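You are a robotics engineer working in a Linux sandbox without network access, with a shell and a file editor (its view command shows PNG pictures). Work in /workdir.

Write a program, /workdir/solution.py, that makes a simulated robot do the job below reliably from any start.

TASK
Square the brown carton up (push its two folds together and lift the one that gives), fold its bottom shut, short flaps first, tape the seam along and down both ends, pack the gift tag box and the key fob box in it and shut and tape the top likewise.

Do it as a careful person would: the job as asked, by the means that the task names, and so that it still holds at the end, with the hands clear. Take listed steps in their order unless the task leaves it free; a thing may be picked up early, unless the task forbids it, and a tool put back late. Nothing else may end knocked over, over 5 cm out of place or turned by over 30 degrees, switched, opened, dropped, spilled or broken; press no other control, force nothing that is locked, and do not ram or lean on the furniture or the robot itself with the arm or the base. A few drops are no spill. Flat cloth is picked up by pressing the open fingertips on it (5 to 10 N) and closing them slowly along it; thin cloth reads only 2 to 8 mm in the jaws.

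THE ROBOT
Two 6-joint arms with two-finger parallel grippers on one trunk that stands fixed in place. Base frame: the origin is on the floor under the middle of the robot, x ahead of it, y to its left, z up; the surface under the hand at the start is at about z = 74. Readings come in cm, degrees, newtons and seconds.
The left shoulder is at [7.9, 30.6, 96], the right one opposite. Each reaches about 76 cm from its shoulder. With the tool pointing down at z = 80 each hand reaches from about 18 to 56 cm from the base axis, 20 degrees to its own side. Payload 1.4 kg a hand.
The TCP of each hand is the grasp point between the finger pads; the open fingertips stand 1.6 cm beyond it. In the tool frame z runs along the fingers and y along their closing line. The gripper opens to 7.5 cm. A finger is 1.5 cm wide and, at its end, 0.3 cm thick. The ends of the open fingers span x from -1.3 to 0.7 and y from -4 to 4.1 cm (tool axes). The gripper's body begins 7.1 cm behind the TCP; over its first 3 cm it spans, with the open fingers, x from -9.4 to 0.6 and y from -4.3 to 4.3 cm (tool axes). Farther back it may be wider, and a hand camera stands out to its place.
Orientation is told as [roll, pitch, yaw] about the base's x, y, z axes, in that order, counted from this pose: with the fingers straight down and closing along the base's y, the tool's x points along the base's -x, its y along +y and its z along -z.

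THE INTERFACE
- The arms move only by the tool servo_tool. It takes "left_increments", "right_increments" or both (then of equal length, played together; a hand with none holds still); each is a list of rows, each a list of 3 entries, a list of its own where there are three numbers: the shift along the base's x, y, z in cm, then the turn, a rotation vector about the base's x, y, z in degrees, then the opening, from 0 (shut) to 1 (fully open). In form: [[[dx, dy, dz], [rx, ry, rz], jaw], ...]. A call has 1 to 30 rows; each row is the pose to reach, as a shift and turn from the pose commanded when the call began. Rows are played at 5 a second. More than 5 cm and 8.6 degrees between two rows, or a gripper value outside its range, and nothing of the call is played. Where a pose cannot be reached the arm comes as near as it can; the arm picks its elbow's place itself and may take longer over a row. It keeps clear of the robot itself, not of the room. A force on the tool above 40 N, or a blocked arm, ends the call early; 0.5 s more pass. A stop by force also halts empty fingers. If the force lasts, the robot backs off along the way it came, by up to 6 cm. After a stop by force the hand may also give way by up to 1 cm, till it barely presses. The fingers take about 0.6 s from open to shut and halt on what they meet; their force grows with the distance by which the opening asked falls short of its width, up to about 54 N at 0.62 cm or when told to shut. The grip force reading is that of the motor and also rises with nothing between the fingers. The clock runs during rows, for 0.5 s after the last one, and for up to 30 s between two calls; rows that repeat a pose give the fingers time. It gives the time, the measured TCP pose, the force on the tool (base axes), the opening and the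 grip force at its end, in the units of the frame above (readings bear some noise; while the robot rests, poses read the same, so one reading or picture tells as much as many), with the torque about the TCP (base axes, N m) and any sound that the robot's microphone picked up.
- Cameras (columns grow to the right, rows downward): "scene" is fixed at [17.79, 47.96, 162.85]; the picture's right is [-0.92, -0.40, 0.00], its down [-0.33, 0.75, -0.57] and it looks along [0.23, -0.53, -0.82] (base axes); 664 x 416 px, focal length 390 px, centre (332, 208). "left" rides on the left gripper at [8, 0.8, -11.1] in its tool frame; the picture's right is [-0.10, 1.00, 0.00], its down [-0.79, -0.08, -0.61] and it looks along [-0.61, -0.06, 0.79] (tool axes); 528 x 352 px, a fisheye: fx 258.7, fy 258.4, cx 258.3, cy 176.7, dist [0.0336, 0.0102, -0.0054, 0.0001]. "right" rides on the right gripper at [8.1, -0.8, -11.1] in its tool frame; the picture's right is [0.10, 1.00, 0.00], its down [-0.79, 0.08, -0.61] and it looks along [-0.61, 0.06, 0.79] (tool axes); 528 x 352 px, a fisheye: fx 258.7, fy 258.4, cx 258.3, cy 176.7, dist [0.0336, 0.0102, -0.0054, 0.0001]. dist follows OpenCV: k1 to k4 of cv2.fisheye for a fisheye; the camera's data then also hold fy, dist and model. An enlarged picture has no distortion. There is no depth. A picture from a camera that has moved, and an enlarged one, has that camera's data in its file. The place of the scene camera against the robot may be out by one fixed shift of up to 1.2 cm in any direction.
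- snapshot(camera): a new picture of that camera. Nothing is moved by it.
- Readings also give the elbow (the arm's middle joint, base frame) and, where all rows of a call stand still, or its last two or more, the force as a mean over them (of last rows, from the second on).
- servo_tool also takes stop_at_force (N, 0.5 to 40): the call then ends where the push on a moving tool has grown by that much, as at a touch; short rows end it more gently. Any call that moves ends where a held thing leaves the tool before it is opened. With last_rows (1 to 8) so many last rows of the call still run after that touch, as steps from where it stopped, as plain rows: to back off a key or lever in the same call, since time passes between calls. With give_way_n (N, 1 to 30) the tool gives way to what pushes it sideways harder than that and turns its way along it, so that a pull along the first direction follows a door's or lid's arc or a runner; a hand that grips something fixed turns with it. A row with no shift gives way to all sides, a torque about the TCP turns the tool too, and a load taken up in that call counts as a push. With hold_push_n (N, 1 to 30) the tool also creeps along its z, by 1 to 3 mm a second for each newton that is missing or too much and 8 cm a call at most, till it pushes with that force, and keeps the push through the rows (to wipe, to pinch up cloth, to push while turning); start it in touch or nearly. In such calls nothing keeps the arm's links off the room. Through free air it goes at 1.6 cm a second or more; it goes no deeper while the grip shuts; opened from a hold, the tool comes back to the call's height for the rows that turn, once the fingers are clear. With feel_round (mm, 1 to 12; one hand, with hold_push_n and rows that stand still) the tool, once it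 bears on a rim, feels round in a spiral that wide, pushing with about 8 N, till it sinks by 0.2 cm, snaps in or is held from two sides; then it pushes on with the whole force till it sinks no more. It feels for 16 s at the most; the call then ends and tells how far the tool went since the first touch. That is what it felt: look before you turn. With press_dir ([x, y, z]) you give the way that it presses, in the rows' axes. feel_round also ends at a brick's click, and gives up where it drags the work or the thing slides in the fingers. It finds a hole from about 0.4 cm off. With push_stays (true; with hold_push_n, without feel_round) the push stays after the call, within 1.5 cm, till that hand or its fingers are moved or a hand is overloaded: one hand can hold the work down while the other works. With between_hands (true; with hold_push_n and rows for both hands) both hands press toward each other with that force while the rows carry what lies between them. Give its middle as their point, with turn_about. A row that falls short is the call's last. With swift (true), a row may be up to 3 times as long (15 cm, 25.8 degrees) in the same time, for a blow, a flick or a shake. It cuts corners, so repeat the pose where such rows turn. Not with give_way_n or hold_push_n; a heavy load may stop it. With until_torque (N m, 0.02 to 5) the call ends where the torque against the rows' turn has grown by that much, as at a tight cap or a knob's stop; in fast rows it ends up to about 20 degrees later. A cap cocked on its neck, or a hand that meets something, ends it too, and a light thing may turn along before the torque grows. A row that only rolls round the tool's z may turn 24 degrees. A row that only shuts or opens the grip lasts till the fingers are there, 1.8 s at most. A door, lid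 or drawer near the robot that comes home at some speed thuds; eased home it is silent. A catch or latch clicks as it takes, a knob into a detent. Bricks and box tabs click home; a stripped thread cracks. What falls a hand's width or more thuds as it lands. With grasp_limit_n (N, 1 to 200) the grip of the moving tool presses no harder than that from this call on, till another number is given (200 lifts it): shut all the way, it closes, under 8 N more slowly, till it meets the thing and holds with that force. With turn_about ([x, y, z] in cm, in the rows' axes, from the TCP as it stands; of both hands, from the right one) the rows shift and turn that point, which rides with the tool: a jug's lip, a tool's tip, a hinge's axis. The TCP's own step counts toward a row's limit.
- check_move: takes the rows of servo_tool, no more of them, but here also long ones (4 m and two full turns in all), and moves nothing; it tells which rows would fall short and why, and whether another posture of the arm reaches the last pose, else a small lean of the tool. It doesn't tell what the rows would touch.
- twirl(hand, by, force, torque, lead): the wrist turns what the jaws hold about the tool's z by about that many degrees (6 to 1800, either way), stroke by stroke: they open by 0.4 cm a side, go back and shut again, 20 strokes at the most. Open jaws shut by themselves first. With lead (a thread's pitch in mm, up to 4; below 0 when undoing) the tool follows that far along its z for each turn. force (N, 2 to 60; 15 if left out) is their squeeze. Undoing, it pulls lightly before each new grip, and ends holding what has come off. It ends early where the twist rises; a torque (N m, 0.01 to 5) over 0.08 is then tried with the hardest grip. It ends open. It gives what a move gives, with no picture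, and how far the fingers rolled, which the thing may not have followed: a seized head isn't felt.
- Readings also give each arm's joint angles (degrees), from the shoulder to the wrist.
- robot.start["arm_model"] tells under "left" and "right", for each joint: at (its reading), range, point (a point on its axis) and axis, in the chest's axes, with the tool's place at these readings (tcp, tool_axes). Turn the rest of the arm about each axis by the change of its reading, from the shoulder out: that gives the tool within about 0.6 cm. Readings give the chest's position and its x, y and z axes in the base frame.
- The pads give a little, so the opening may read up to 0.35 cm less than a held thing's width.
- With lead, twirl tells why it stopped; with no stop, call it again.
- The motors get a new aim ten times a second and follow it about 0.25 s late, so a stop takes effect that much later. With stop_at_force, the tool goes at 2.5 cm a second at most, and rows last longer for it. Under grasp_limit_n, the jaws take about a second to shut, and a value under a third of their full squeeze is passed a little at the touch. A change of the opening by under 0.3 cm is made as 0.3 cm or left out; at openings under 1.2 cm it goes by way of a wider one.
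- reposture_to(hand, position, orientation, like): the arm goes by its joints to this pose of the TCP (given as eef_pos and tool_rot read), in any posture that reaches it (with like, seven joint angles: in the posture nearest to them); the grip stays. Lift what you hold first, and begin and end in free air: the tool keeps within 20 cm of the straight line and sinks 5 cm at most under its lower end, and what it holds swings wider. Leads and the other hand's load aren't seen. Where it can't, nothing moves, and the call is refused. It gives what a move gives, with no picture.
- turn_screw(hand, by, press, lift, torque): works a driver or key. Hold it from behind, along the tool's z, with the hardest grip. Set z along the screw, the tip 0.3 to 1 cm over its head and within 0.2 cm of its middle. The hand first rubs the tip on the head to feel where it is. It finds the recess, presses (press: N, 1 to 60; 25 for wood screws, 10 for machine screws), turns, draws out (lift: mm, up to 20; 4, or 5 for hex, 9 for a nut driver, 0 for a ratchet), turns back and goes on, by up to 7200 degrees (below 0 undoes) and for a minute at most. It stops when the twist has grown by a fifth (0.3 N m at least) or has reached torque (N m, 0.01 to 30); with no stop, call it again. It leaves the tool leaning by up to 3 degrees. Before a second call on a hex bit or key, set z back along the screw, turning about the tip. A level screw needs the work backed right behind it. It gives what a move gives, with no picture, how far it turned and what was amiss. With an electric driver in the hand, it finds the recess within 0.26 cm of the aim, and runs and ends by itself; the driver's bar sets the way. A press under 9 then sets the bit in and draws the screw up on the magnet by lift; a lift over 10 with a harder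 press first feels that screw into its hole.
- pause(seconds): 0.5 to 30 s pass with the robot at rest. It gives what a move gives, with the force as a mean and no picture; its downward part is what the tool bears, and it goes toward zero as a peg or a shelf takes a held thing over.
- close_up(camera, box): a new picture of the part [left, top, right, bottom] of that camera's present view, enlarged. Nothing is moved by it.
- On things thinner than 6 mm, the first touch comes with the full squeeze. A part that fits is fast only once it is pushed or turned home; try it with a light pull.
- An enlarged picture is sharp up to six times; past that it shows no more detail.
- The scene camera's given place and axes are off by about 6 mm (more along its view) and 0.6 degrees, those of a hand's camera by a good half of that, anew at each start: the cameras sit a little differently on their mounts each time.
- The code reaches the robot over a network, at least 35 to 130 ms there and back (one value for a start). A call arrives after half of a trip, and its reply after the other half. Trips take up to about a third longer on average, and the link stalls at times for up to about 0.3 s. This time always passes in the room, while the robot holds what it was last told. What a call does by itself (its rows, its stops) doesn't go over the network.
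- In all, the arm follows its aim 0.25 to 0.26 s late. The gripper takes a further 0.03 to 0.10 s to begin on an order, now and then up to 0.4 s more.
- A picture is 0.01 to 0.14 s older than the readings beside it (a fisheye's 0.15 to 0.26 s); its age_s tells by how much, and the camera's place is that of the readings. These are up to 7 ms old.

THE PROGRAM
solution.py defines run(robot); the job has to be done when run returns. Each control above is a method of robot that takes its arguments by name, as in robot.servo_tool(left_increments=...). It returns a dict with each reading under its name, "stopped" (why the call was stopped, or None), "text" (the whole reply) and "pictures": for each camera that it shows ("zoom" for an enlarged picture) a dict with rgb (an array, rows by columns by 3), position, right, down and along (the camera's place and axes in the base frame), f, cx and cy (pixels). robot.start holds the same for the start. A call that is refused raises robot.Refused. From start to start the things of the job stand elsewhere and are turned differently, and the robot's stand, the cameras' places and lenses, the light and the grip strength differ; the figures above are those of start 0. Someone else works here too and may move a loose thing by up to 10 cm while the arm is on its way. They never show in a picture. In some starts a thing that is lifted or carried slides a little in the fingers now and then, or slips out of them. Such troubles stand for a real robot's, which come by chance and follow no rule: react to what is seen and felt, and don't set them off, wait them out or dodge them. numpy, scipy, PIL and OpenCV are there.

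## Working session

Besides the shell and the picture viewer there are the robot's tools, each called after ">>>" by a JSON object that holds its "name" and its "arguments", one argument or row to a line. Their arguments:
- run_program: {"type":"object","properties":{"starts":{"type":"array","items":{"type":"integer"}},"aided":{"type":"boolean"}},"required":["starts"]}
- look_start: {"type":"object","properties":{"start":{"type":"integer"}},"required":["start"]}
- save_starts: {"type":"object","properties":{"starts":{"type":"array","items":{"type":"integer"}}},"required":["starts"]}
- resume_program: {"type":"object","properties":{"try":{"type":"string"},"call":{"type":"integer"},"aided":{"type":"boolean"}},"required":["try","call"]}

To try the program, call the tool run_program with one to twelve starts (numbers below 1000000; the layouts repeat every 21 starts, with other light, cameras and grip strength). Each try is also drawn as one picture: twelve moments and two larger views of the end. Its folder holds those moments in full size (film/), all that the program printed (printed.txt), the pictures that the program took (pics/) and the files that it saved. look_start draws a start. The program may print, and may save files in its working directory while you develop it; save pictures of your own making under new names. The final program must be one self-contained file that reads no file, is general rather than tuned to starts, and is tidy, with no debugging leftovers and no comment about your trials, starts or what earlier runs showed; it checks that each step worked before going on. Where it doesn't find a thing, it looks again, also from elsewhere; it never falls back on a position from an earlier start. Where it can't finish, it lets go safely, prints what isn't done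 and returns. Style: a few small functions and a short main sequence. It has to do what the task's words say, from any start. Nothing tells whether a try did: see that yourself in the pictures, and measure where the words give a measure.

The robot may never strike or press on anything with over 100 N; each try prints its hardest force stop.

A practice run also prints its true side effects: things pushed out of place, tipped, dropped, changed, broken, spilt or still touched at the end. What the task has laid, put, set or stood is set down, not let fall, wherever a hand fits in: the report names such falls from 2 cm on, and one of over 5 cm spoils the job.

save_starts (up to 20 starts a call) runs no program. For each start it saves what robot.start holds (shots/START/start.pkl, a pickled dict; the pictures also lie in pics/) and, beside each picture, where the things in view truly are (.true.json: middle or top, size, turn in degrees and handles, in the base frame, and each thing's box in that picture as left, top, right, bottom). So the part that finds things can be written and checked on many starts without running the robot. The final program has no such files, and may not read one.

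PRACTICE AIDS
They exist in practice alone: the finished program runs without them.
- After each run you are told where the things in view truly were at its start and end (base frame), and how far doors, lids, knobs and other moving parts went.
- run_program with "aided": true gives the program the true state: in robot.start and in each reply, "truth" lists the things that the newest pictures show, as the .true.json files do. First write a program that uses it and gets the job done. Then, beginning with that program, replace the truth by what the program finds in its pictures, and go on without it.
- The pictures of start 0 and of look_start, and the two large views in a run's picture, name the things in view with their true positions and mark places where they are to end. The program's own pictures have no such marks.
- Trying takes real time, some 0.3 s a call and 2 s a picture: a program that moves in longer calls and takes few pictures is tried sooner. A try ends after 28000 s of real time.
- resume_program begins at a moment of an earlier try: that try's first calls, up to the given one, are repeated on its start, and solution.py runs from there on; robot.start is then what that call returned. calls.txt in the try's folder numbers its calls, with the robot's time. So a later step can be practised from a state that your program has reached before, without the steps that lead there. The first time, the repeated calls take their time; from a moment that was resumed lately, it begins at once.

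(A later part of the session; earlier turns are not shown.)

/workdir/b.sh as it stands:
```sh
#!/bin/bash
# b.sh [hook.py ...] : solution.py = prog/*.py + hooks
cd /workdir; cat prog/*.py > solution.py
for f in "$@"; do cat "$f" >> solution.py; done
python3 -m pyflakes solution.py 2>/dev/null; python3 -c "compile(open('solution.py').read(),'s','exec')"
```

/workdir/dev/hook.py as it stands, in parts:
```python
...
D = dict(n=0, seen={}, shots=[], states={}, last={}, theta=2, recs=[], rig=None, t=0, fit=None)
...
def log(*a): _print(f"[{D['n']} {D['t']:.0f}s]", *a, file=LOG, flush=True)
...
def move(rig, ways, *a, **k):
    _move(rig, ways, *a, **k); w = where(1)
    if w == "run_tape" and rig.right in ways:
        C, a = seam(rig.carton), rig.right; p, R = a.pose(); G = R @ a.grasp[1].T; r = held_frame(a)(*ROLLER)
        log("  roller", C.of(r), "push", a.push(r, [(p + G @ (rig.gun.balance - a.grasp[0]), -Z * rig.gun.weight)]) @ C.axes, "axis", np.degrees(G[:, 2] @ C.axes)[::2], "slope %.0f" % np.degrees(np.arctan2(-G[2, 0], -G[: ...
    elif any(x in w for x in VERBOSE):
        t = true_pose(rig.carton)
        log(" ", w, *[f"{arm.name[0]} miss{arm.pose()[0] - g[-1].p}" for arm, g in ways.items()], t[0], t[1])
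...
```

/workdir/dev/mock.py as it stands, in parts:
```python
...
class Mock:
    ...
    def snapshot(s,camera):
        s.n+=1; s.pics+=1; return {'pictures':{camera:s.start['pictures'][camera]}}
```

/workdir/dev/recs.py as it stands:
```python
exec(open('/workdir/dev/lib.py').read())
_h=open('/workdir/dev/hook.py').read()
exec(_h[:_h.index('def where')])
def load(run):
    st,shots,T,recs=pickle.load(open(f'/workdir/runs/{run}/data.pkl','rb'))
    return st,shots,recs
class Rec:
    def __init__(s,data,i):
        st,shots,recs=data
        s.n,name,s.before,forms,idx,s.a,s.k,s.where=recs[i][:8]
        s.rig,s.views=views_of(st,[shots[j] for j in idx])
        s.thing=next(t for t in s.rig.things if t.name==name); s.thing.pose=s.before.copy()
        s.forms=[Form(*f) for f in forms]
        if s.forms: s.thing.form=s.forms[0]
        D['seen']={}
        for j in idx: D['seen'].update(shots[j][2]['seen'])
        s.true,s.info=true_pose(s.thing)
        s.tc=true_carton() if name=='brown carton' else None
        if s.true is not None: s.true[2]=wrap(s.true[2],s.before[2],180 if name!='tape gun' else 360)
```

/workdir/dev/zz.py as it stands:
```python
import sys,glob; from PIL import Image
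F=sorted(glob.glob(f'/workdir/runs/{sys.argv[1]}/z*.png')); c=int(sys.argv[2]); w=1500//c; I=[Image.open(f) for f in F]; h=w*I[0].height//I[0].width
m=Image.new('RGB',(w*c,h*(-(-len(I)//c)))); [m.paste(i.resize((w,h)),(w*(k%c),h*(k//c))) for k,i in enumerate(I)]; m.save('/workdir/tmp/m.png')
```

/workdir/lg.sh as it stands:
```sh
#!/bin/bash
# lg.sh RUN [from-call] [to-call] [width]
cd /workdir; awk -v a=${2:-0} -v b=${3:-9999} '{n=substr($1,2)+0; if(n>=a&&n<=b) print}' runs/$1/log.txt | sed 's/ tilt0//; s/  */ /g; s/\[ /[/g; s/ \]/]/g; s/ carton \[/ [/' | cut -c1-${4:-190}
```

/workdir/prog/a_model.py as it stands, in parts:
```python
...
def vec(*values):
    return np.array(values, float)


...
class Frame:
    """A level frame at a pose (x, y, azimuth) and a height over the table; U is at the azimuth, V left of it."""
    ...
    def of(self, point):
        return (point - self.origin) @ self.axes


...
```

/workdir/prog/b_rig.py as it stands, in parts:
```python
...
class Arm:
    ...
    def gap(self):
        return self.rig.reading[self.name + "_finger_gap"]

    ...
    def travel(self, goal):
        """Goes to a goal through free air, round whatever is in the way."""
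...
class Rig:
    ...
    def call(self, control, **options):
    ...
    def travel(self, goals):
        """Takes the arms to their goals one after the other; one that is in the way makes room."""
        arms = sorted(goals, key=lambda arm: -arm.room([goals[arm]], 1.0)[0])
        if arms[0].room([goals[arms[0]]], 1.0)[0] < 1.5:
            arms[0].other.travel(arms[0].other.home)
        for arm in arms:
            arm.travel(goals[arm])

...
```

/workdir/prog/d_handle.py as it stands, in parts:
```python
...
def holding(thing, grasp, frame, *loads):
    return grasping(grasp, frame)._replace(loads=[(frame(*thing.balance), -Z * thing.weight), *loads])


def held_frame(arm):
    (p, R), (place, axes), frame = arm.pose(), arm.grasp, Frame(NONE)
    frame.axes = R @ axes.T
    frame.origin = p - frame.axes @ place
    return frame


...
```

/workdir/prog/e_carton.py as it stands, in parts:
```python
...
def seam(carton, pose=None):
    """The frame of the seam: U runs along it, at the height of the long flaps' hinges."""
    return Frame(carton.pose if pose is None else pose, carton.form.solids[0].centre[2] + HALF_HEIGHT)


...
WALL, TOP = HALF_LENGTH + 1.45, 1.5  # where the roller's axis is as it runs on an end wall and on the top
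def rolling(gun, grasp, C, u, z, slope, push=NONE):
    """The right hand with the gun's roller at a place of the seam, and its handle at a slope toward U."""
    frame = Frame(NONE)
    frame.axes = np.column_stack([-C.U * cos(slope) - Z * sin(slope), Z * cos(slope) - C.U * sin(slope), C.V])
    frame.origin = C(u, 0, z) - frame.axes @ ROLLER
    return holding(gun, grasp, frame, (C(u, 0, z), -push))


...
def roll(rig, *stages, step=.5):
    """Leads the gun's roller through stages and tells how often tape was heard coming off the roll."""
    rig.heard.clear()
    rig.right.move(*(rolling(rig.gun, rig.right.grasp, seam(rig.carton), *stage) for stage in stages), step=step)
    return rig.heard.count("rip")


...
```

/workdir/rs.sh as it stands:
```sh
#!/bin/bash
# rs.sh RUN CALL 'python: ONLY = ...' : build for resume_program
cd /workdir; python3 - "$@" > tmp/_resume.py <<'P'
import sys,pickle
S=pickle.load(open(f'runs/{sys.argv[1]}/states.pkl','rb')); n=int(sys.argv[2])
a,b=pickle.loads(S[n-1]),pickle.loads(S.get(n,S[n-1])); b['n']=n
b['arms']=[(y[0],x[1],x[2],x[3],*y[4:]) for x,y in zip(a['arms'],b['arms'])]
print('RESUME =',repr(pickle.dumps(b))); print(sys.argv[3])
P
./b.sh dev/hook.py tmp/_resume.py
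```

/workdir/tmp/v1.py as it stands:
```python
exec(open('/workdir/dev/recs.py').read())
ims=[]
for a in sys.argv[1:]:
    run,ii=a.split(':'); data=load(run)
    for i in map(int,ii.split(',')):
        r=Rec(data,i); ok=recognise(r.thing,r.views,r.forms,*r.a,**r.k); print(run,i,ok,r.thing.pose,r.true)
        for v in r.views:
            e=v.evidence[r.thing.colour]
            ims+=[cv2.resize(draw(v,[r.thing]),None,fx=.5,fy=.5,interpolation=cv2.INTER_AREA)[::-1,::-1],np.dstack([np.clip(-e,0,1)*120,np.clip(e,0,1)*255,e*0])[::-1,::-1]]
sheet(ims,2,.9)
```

```bash
cd /workdir && ./lg.sh 118_start32 0 999 150 | grep -E "calib|confirm|Trouble|find<(turn|tape|place|fold|pack|shut)|=====" | cut -c1-170
```

```text
[0 0s] ===== finding the things
[34 44s] calib 0.88 L[0.2 2. 0.1 0.5 1.1 -3.9 -0. 0. -0.7] R[-0.8 -0.7 0.4 2.9 1.8 -0.7 0. -0. -0.1] [46.1 -28.9 -86.8] err [-0.2 0.2 -0.8] z74.6 th2 
[47 64s] ===== making room
[54 78s] confirm<take #4 68/1.00 d1.0 fob [51.9 10.5 53.7] err [-0.8 0. -1.3] z77.0
[69 106s] confirm<take #6 68/1.00 d0.6 tag [51.1 -3.9 -18.9] err [-0.3 0.3 -0.9] z77.7
[81 130s] confirm<slide #8 157/0.98 d0.5 [46.5 -29.3 -87.2] err [0.2 -0.2 -1.2] z74.6 th2 
[132 213s] calib 0.85 L[0.3 0.8 0.3 0.9 1.2 -4.2 0. 0.3 0.2] R[-0.1 -0.1 0.7 2.3 1.8 -0.7 -0. -0.3 -0.] [40.2 -10.2 -86.] err [-0. 0.1 -0.5] z74.6 th2
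[140 231s] confirm<take #11 84/0.99 d0.4 gun [43.5 -62.7 12.6] err [-0. -0.5 -0.4] 
[148 249s] ===== squaring the carton up
[154 259s] confirm<slide #13 235/0.85 d0.2 [40.1 -10.4 -85.9] err [-0.2 -0.1 -0.5] z74.6 th2 
[167 282s] confirm<meet_folds #15 196/0.82 d0.3 [39.6 -8.5 -89.5] err [-0.2 -0.3 -0.6] z74.6 th2 
[189 339s] ===== folding the bottom shut
[195 354s] confirm<tumble #17 207/0.53 d0.4 ly88,0,0,0 [39.5 -1.4 -92.1] err [0.1 -0.1 -1.4] z81.9 th89 
[205 375s] find<turn_to #18 198/0.64 d0.6 st87,-2,-0,-3 [42.4 -1.5 90.4] err [0. -0.3 0.4] z86.6 th90 
[211 384s] NOT FOUND confirm<fold_short_flaps #19 238/0.64 d0.0 st87,-1,-0,-4 [42.4 -1.5 90.4] err [0. -0.3 0.4] z86.6 th90 
[211 384s] Trouble: the brown carton may have been moved
[219 394s] find<fold_far_flap #20 200/0.61 d0.0 st88,-2,-0,-3 [42.4 -1.6 90.4] err [0. -0.4 0.4] z86.6 th90 
[225 403s] NOT FOUND confirm<fold_short_flaps #21 247/0.67 d0.0 st88,-1,-0,-4 [42.4 -1.6 90.4] err [0. -0.4 0.4] z86.6 th90 
[232 421s] NOT FOUND find<fold_far_flap #22 31/0.32 d0.0 st87,-1,-0,46 [42.4 -1.6 90.4] err [-0.1 -0. 0.] z86.6 th90 RB107 LB96
[235 428s] find<fold_far_flap #23 196/0.78 d0.2 st89,-3,6,98 [42.5 -1.7 90.5] err [-0. -0.1 0.1] z86.6 th90 RB107 LB96
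[238 436s] NOT FOUND confirm<take_flap #24 25/0.20 d0.0 st89,-33,6,99 [42.5 -1.7 90.5] err [-0. -0.1 0.1] z86.6 th90 RB107 LB96
[255 472s] find<fold_far_flap #25 226/0.70 d0.2 st88,44,3,99 [51.6 -19.4 97.7] err [0.3 -0.3 0.6] z86.6 th87 RB96 BB44 LB96
[259 480s] confirm<take_flap #26 87/0.51 d1.5 st88,38,3,98 [52.7 -20.5 95.9] err [1.3 -1.4 -1.3] z86.6 th87 RB96 BB44 LB96
[275 512s] find<fold_near_flap #27 258/0.78 d0.3 st88,59,44,99 [45.1 -1.9 161.5] err [0.2 0.1 -0.5] z86.6 th87 FB43 RB96 BB45 LB96
[275 512s] ===== taping the bottom
[278 516s] confirm<shut_flaps #28 68/0.56 d0.3 st88,50,44,100 [45.3 -1.6 161.9] err [0.4 0.4 -0.2] z86.6 th87 FB43 RB96 BB45 LB96
[282 525s] find<shut_flaps #29 116/0.85 d0.2 st88,89,90,99 [45.3 -1.8 161.5] err [0.4 0.1 -0.3] z86.6 th87 FB90 RB95 BB90 LB96
[285 530s] confirm<take #30 107/0.91 d0.3 gun [47. -46.1 -101.1] err [-0.3 -0.6 -0.1] 
[314 624s] find<tape_shut #31 89/0.94 d0.0 gun [47. -46. -101.7] err [-0.3 -0.6 0.3] 
[320 631s] find<tape_shut #32 259/0.70 d0.4 st87,89,88,99 [45.3 -2.2 162.] err [0.4 -0.2 0.2] z86.6 th87 FB90 RB95 BB90 LB95
[320 631s] ===== packing the boxes
[326 640s] NOT FOUND confirm<centre #33 138/0.43 d0.0 st87,90,90,99 [45.3 -2.2 162.] err [0.4 -0.2 0.2] z86.6 th87 FB90 BB90 LB95
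[326 640s] Trouble: the brown carton may have been moved
[334 651s] NOT FOUND find<turn_to #34 44/0.15 d0.0 on90,89,90,99 [45.3 -2.2 162.] err [0.4 -0.2 0.2] z86.6 th87 FB90 RB95 BB90 LB95
[340 664s] find<turn_to #35 482/0.63 d0.2 st88,89,88,99 [45.1 -2. 161.3] err [0.2 -0. -0.7] z86.6 th87 FB90 BB90 LB95
[346 680s] NOT FOUND confirm<centre #36 145/0.45 d0.0 st87,89,88,99 [45.1 -2. 161.3] err [0.2 -0. -0.6] z86.6 th87 FB90 BB90 LB95
[353 694s] find<turn_to #37 278/0.70 d0.2 st89,85,86,99 [45.4 -2.1 178.6] err [0.1 -0.1 -1.] z86.6 th87 FB90 RB95 BB90 LB95
[359 702s] confirm<tumble #38 221/0.64 d0.5 st87,85,86,99 [45.8 -2.4 179.7] err [0.5 -0.4 0.2] z86.6 th87 FB90 BB90 LB95
[369 723s] find<turn_to #39 261/0.78 d0.1 on90,89,88,99 [44.1 -2. 177.6] err [0.2 0.1 -0.8] z85.4 tilt3 th87 FB90 RB94 BB90 LB94
[375 732s] confirm<tumble #40 124/0.57 d0.4 on90,89,88,99 [44.1 -2.3 177.4] err [0.3 -0.2 -1.1] z85.4 tilt3 th87 FB90 BB90 LB94
[385 752s] find<turn_to #41 235/0.65 d0.3 st93,1,-1,0 [44.8 -2.2 177.8] err [-0.1 -0.1 -0.4] z79.2 th87 FB90 BB90 LB92
[388 757s] find<pack #42 48/0.94 d0.7 tag [61.9 12.6 -12.1] err [0.3 0.4 -0.1] z77.7
[393 766s] confirm<take #43 73/1.00 d0.3 tag [61.5 12.5 -12.2] err [-0.1 0.3 -0.2] z77.7
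[405 787s] NOT FOUND confirm<take_flap #45 55/0.41 d0.0 st93,-6,4,33 [44.8 -2.2 177.8] err [-0.1 -0.1 -0.4] z79.2 th87 FB90 RB92 BB90 LB92
[405 787s] Trouble: the brown carton may have been moved
[413 797s] find<place_carton #46 267/0.88 d0.1 st92,1,-2,1 [44.9 -2.2 175.8] err [-0. -0.1 -2.5] z79.2 th87 FB90 RB92 BB90 LB92
[417 802s] NOT FOUND confirm<take_flap #47 61/0.34 d0.0 st92,-2,28,34 [44.9 -2.2 175.8] err [-0. -0.1 -2.5] z79.2 th87 FB90 RB92 BB90 LB92
[428 819s] find<place_carton #48 184/0.56 d0.5 st92,0,-1,2 [42.5 -1.5 91.1] err [0.1 -0.2 0.5] z79.2 th87 FB90 BB90 LB92
[431 825s] confirm<take #49 83/0.93 d0.3 tag [42.8 20.8 -0.4] err [-0.2 0.2 -0.4] z77.7
[443 852s] find<pack #50 313/0.89 d0.2 st91,0,1,-0 [42.6 -1.3 90.3] err [0.1 -0. -0.3] z79.2 th87 FB90 BB90 LB90
[446 855s] find<pack #51 25/0.58 d0.8 fob [60.8 22.7 4.9] err [-0. 1.2 16.9] z77.0
[451 864s] confirm<take #52 74/1.00 d0.6 fob [60.7 22. -10.4] err [-0.1 0.5 1.6] z77.0
[451 864s] Trouble: the key fob box may have been moved
[461 878s] confirm<take #54 75/1.00 d0.1 fob [60.8 22. -12.] err [-0. 0.5 0.] z77.0
[472 898s] confirm<take #56 78/1.00 d0.2 fob [44.7 21. 0.1] err [-0.4 0.4 -0.9] z77.0
[484 926s] find<pack #57 297/0.89 d0.0 st92,1,2,-2 [42.5 -1.4 89.8] err [0.1 -0.1 -0.9] z79.2 th87 FB90 BB90 LB90
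[484 926s] ===== folding the top shut
[490 934s] confirm<fold_short_flaps #58 218/0.65 d0.6 st91,-1,1,-1 [42.3 -1.9 91.2] err [-0.1 -0.6 0.5] z79.2 th87 FB90 RB92 BB90 LB90
[497 952s] NOT FOUND find<fold_far_flap #59 30/0.26 d0.0 st92,-1,2,98 [42.5 -1.4 89.8] err [0.1 -0.2 -0.3] z79.2 th87 FB90 RT96 BB90 LB90 LT96
[500 959s] find<fold_far_flap #60 264/0.82 d0.2 st94,-2,5,98 [42.4 -1.1 89.9] err [-0. -0. -0.2] z79.2 th87 FB90 RT96 BB90 LB90 LT96
[503 967s] NOT FOUND confirm<take_flap #61 2/0.03 d0.0 st93,-2,5,98 [42.4 -1.1 89.9] err [-0. -0. -0.2] z79.2 th87 FB90 RT96 BB90 LB90 LT96
[503 967s] Trouble: the brown carton may have been moved
[511 978s] NOT FOUND find<fold_far_flap #62 109/0.39 d0.0 st92,2,28,98 [42.4 -1.1 89.9] err [0. -0. -0.2] z79.2 th87 FB90 RB92 RT96 BB90 LB90 LT57
[517 990s] find<fold_far_flap #63 386/0.64 d0.4 st92,1,5,98 [42.8 -1.3 89.6] err [0.3 -0.2 -0.5] z79.2 th87 FB90 RT96 BB90 LB90 LT57
[523 1003s] NOT FOUND confirm<fold_short_flaps #64 161/0.43 d0.0 st93,-0,-1,98 [42.8 -1.3 89.6] err [0.3 -0.2 -0.5] z79.2 th87 FB90 RT96 BB90 LB90 LT5
[530 1021s] NOT FOUND find<fold_far_flap #65 28/0.24 d0.0 st92,0,5,98 [42.8 -1.3 89.6] err [0.3 -0.3 -0.1] z79.2 th87 FB90 RT100 BB90 LB90 LT100
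[533 1029s] find<fold_far_flap #66 256/0.83 d0.5 st94,-2,5,98 [42.5 -1. 89.4] err [-0. -0. -0.3] z79.2 th87 FB90 BB90 LB90 LT100
[536 1037s] NOT FOUND confirm<take_flap #67 0/0.00 d0.0 st94,-2,5,98 [42.5 -1. 89.4] err [-0. -0. -0.3] z79.2 th87 FB90 RT100 BB90 LB90 LT100
[553 1073s] find<fold_far_flap #68 287/0.77 d1.0 st94,42,3,98 [50.6 -19.9 95.9] err [0.1 -0.3 0.4] z79.2 th87 FB90 RB92 RT100 BB90 BT44 LB90 LT84
[557 1080s] confirm<take_flap #69 85/0.54 d2.1 st94,38,3,97 [52. -21.6 94.] err [1.4 -1.9 -1.5] z79.2 th87 FB90 RB92 RT100 BB90 BT44 LB90 LT84
[557 1080s] Trouble: the brown carton may have been moved
[565 1090s] find<fold_near_flap #70 373/0.93 d0.1 st94,41,2,97 [50.6 -20. 94.9] err [0. -0.3 -0.6] z79.2 th87 FB90 RT100 BB90 BT44 LB90 LT84
[569 1096s] confirm<take_flap #71 77/0.50 d1.0 st94,38,-4,96 [51.2 -20.8 95.4] err [0.6 -1.1 -0.1] z79.2 th87 FB90 RT100 BB90 BT44 LB90 LT84
[585 1129s] find<fold_near_flap #72 245/0.72 d0.8 st92,41,45,97 [44.9 -3. 158.9] err [0.2 0.1 -1.2] z79.3 th89 FB90 FT43 RT100 BB90 BT41 LB90 LT87
[585 1129s] ===== taping the top
[588 1133s] NOT FOUND confirm<shut_flaps #73 18/0.28 d0.0 st92,41,32,97 [44.9 -3. 158.9] err [0.2 0.1 -1.2] z79.3 th89 FB90 FT43 RT100 BB90 BT41 LB90 
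[588 1133s] Trouble: the brown carton may have been moved
[593 1140s] find<tape_shut #74 68/0.99 d0.0 gun [47. -46. -101.2] err [-0.3 -0.6 0.8] 
[599 1147s] find<tape_shut #75 235/0.75 d0.2 st92,41,47,97 [44.7 -3. 158.9] err [0. 0. -1.2] z79.3 th89 FB90 FT43 RT100 BB90 BT41 LB90 LT87
[602 1151s] NOT FOUND confirm<shut_flaps #76 43/0.36 d0.0 st93,43,43,97 [44.7 -3. 158.9] err [0. 0. -1.2] z79.3 th89 FB90 FT43 RT100 BB90 BT41 LB90 LT
[606 1161s] find<shut_flaps #77 182/1.00 d0.2 st91,88,86,98 [44.7 -3.2 159.4] err [0. -0.2 -0.6] z79.2 th89 FB90 FT90 RT100 BB90 BT90 LB90 LT90
[609 1165s] confirm<take #78 109/0.96 d0.1 gun [47. -46. -101.8] err [-0.3 -0.6 0.2] 
[639 1262s] find<tape_shut #79 78/0.90 d2.5 gun [46.8 -48.5 -99.5] err [-0.3 -0.6 0.5] 
[645 1270s] find<tape_shut #80 180/0.48 d6.0 st90,92,90,97 [41.9 -8.5 153.6] err [0. 0.2 -0.5] z79.2 th89 FB90 FT46 RB92 RT100 BB90 BT53 LB90 LT87
[652 1284s] find<tape_shut #81 325/0.55 d0.1 st91,52,45,97 [41.9 -8.6 153.9] err [0.1 0.1 -0.2] z79.2 th89 FB90 FT46 RB92 RT100 BB90 BT53 LB90 LT87
[656 1298s] NOT FOUND confirm<take_flap #82 60/0.42 d0.0 st91,44,46,97 [41.9 -8.6 153.9] err [0.3 0.4 -1.7] z79.2 th89 FB90 FT49 RB92 RT100 BB90 BT53 
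[656 1298s] Trouble: the brown carton may have been moved
```

```bash
cd /workdir && python3 tmp/v1.py 118_start32:19,22,61,73; ./lg.sh 118_start32 603 645 170
```

```text
118_start32 19 False [42.4 -1.5 90.4] [42.4 -1.2 90. ]
118_start32 22 False [42.4 -1.6 90.4] [42.6 -1.6 90.3]
118_start32 61 False [42.4 -1.1 89.9] [42.4 -1.1 90.1]
118_start32 73 False [ 44.9  -3.  158.9] [ 44.7  -3.  160.1]
[603 1159s] shut_flaps l miss[-0.7 0. -0.2] [44.7 -3. 160.1] z79.2 th89 FB90 FT90 RT100 BB90 BT90 LB90 LT90
[606 1161s] find<shut_flaps #77 182/1.00 d0.2 st91,88,86,98 [44.7 -3.2 159.4] err [0. -0.2 -0.6] z79.2 th89 FB90 FT90 RT100 BB90 BT90 LB90 LT90
[609 1165s] confirm<take #78 109/0.96 d0.1 gun [47. -46. -101.8] err [-0.3 -0.6 0.2] 
[614 1182s] roller [-11.8 0.5 -4.9] push [5.6 -0.8 -0.6] axis [1.4 0.8] slope 89 slack 24 [44.7 -3. 160.1] z79.2 th
[615 1184s] roller [-11.7 0.9 -0.8] push [5.5 -1.9 -0.4] axis [2.1 1.9] slope 90 slack 24 [44.7 -3. 160.1] z79.2 th
[617 1192s] roller [-10.4 0.3 1.2] push [0. -0.1 -6.3] axis [0.4 0.3] slope 87 slack 28 [44.7 -3. 160.1] z79.2 th
[618 1194s] roller [-8.1 -0.4 0.9] push [0.4 2.2 -4.1] axis [-0.4 -0.1] slope 86 slack 36 [44.7 -3. 160.1] z79.2 th
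[619 1199s] MOVED gift tag box [51.7 -5.1 69.] [49.6 -7. 61.] run_tape<tape_shut
[619 1199s] MOVED key fob box [44.7 -3.5 245.] [42.9 -4.3 237.] run_tape<tape_shut
[619 1199s] run_tape l miss[0.1 -0.1 -0.1] [43. -3.9 152.1] z79.2 th89 FB90 FT52 RT100 BB90 BT54 LB90 LT88
[623 1217s] roller [12. 1.2 -1.6] push [-0.5 0.7 -2.6] axis [-1.4 3.6] slope 48 slack 29 [42.4 -5.2 158.4] z79.2 th
[625 1224s] run_tape l miss[-5. 5.1 -6.4] [42.3 -5.3 158.5] z79.2 th89 FB90 FT52 RT100 BB90 BT53 LB90 LT88
[626 1229s] roller [13. 0.4 -1.2] push [-1. -1.6 -1.2] axis [-0. 1.] slope 43 slack 28 [42.3 -5.4 159.] z79.2 th
[627 1232s] roller [8.3 3. 0.3] push [-0.3 1.2 1.7] axis [4.3 3.4] slope 37 slack 27 [42.1 -6. 162.3] z79.2 th
[628 1234s] roller [7.6 2.2 -1.7] push [-3.3 -0.9 -3.1] axis [5.4 0.5] slope 36 slack 21 [42.1 -6. 162.3] z79.2 th
[629 1236s] roller [14.8 0.5 -5.4] push [1.3 0.8 1.5] axis [-0.3 1.4] slope 43 slack 22 [41.9 -6.4 164.5] z79.2 th
[630 1240s] run_tape l miss[-0.1 0. -0.5] [41.9 -6.4 164.8] z79.2 th89 FB90 FT52 RT100 BB90 BT53 LB90 LT88
[632 1247s] roller [20.4 0.4 3.2] push [0.4 1.2 2.3] axis [0.1 1.3] slope 75 slack 30 [41.9 -6.4 164.8] z79.2 th
[633 1253s] MOVED gift tag box [49.1 -8. 74.] [48.7 -11.4 64.] travel<tape_shut
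[633 1253s] MOVED key fob box [42. -6.8 249.] [41.9 -9.1 239.] travel<tape_shut
[639 1262s] find<tape_shut #79 78/0.90 d2.5 gun [46.8 -48.5 -99.5] err [-0.3 -0.6 0.5] 
[645 1270s] find<tape_shut #80 180/0.48 d6.0 st90,92,90,97 [41.9 -8.5 153.6] err [0. 0.2 -0.5] z79.2 th89 FB90 FT46 RB92 RT100 BB90 BT53 LB90 LT87
```

View /workdir/tmp/m.png

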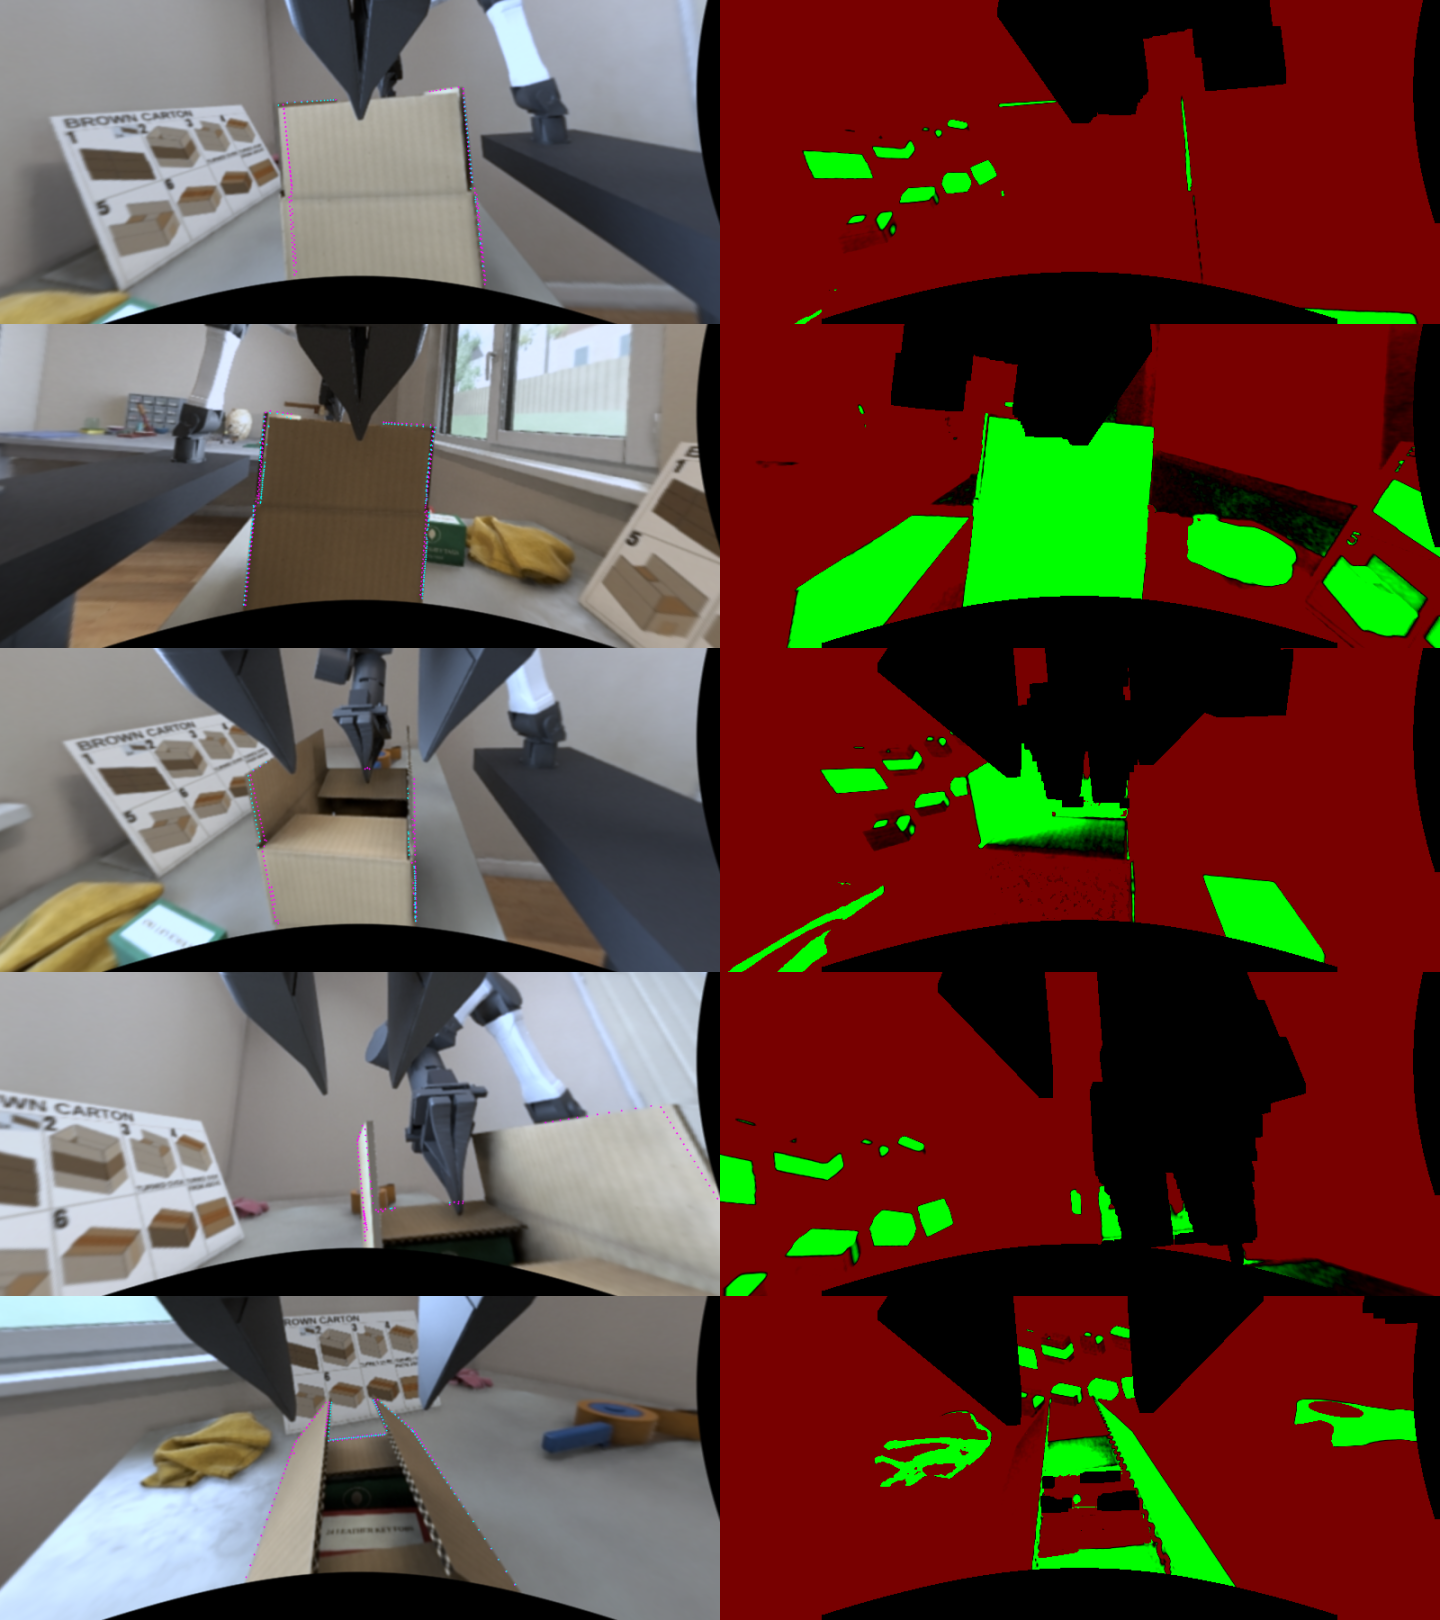

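```bash
cd /workdir && cat > tmp/p1.py <<'E'
def probe(rig):
    a=rig.right; C=seam(rig.carton)
    def tr(tag):
        rig.call("pause",seconds=.5)
        r=rig.robot.snapshot(camera="right"); cv2.imwrite(f"z{D['n']}.png",r["pictures"]["right"]["rgb"][::-1,::-1,::-1])
        t=D["seen"].get("blue tape gun"); F=held_frame(a)
        log(tag,"gap",a.gap(),t, "in hand", t and (F.of(vec(*t["centre"])), F.of(vec(*t["handles"][0]))))
    tr("gripped")
    a.move(holding(rig.gun, a.grasp, Frame(rig.gun.pose, 5))); tr("lifted")
    a.travel(rolling(rig.gun, a.grasp, C, -WALL - 2.5, -4.4, 87)); tr("there")
    roll(rig, (-WALL - .4, -4.4, 87), (-WALL, -4.4, 87, C.U*6)); tr("press")
ONLY=[("probe",probe)]; tidy_up=lambda rig:0
E
sed -n 606,616p runs/118_start32/calls.txt; ./rs.sh 118_start32 611 "$(cat tmp/p1.py)"
```

```text
606 1161.2 s snapshot
607 1164.2 s servo_tool
608 1165.3 s pause
609 1165.4 s snapshot
610 1168.2 s servo_tool
611 1170.0 s servo_tool
612 1172.2 s servo_tool
613 1177.5 s servo_tool
614 1181.9 s servo_tool
615 1184.5 s servo_tool
616 1191.2 s servo_tool
```

>>> {"name": "resume_program", "arguments": {
  "try": "118_start32",
  "call": 611,
  "aided": true
}}

```text
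start 32: the program ran to its end; ended at 1187 s after 11 calls; force stops 0; side effects: carton back top is still touched; carton front top is still touched; tape gun is still touched; picture: runs/119_start32/film.png
truly, at the start (base frame, cm): brown carton middle [45.8, -21.6, 74.2], turned -86.0 degrees; gift tag box middle [51.4, -4.2, 77.7], turned -108.0 degrees; brown carton inside top [41.4, -21.9, 81.8], turned -86.0 degrees; key fob box middle [52.7, 10.5, 77.0], turned 145.0 degrees; brown carton left bottom flap middle [37.1, -18.7, 74.8], turned to 0.0 degrees (shut 90.0, open 0.0); brown carton front bottom flap middle [37.0, -22.2, 74.2], turned to 0.0 degrees (shut 90.0, open 0.0); brown carton back bottom flap middle [38.0, -37.2, 75.1], turned to 0.0 degrees (shut 90.0, open 0.0); brown carton left wall middle [45.6, -18.1, 74.8], turned to 2.0 degrees (shut 90.0, open 0.0); brown carton back wall middle [46.9, -36.5, 75.1], turned to 178.0 degrees (shut 90.0, open 0.0); brown carton left top flap middle [54.0, -17.5, 74.8], turned to 0.0 degrees (shut 90.0, open 0.0); brown carton front top flap middle [54.7, -21.0, 74.2], turned to 0.0 degrees (shut 90.0, open 0.0); brown carton back top flap middle [55.7, -35.9, 75.1], turned to 0.0 degrees (shut 90.0, open 0.0)
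truly, at the end (base frame, cm): brown carton middle [42.2, -10.3, 79.2], turned 160.0 degrees; gift tag box middle [51.7, -5.1, 78.5], turned -21.0 degrees; brown carton inside top [44.8, -3.1, 74.8], turned 160.0 degrees; key fob box middle [44.7, -3.5, 77.3], turned 155.0 degrees; brown carton right top flap middle [37.7, -0.4, 83.2], turned to 100.0 degrees (shut 90.0, open 0.0); brown carton front top flap middle [43.5, -6.7, 84.3], turned to 90.3 degrees (shut 90.0, open 0.0); brown carton back top flap middle [45.9, 0.7, 84.3], turned to 90.3 degrees (shut 90.0, open 0.0); brown carton right wall middle [34.2, 0.8, 79.2], turned to 89.1 degrees (shut 90.0, open 0.0); blue tape gun middle [61.7, -5.8, 93.1], turned 63.0 degrees; brown carton back wall middle [47.2, 4.2, 79.2], turned to 90.9 degrees (shut 90.0, open 0.0); brown carton left top flap middle [51.6, -5.6, 83.9], turned to 90.0 degrees (shut 90.0, open 0.0); brown carton front bottom flap middle [43.5, -6.7, 74.2], turned to 90.0 degrees (shut 90.0, open 0.0); brown carton back bottom flap middle [45.9, 0.7, 74.2], turned to 90.0 degrees (shut 90.0, open 0.0); brown carton left bottom flap middle [51.6, -5.6, 74.5], turned to 89.7 degrees (shut 90.0, open 0.0); brown carton left wall middle [55.2, -6.8, 79.2], turned to 89.1 degrees (shut 90.0, open 0.0); leaflet middle [87.9, -22.3, 87.3], turned -97.0 degrees
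truly, parts that move: brown carton left bottom flap turns from 90 (shut) to 0 (open) degrees: 0 at the start, 0 to 167.6 on the way, 89.7 at the end; brown carton front bottom flap turns from 90 (shut) to 0 (open) degrees: 0 at the start, 0 to 90.4 on the way, 90 at the end; brown carton back bottom flap turns from 90 (shut) to 0 (open) degrees: 0 at the start, -2.4 to 90.5 on the way, 90 at the end; brown carton left wall turns from 90 (shut) to 0 (open) degrees: 2 at the start, 2 to 135 on the way, 89.1 at the end; brown carton back wall turns from 90 (shut) to 0 (open) degrees: 178 at the start, 45 to 178 on the way, 90.9 at the end; brown carton left top flap turns from 90 (shut) to 0 (open) degrees: 0 at the start, 0 to 100.5 on the way, 90 at the end; brown carton front top flap turns from 90 (shut) to 0 (open) degrees: 0 at the start, -1.7 to 90.3 on the way, 90.3 at the end; brown carton back top flap turns from 90 (shut) to 0 (open) degrees: 0 at the start, -1.4 to 90.3 on the way, 90.3 at the end
[622] Done.
```

```bash
cd /workdir && ./lg.sh 119_start32 0 999 420; python3 dev/zz.py 119_start32 2
```

```text
[611 0s] ===== probe
[613 1171s] gripped gap 2.18 {'name': 'blue tape gun', 'centre': [47.1, -54.9, 76.9], 'size': [30.7, 12.5, 5.8], 'yaw': -102.0, 'tilt': 0, 'foot_top_z': [74.0, 79.8], 'handles': [[47.3, -45.4, 76.9]]} in hand (array([8.7, 1.9, 2.7]), array([-0.6, 0.2, 2.7]))
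[616 1174s] lifted gap 2.18 {'name': 'blue tape gun', 'centre': [46.9, -54.9, 81.0], 'size': [30.7, 12.5, 5.8], 'yaw': -102.0, 'tilt': 1, 'foot_top_z': [77.8, 84.1], 'handles': [[47.1, -45.4, 81.1]]} in hand (array([8.8, 1.8, 2.5]), array([-0.6, 0.1, 2.6]))
[619 1181s] there gap 2.18 {'name': 'blue tape gun', 'centre': [63.5, -6.2, 92.3], 'size': [30.7, 12.5, 5.8], 'yaw': 67.0, 'tilt': 109, 'foot_top_z': [76.8, 107.8], 'handles': [[60.7, -8.4, 101.1]]} in hand (array([10.1, 1.1, -1.4]), array([1.3, -0.4, 1.9]))
[622 1187s] press gap 2.18 {'name': 'blue tape gun', 'centre': [61.7, -5.8, 93.1], 'size': [30.7, 12.5, 5.8], 'yaw': 63.0, 'tilt': 109, 'foot_top_z': [77.4, 108.7], 'handles': [[58.7, -7.9, 101.8]]} in hand (array([9.9, 1.8, -1.2]), array([1.2, 0. , 2.1]))
[622 1187s] Done.
```

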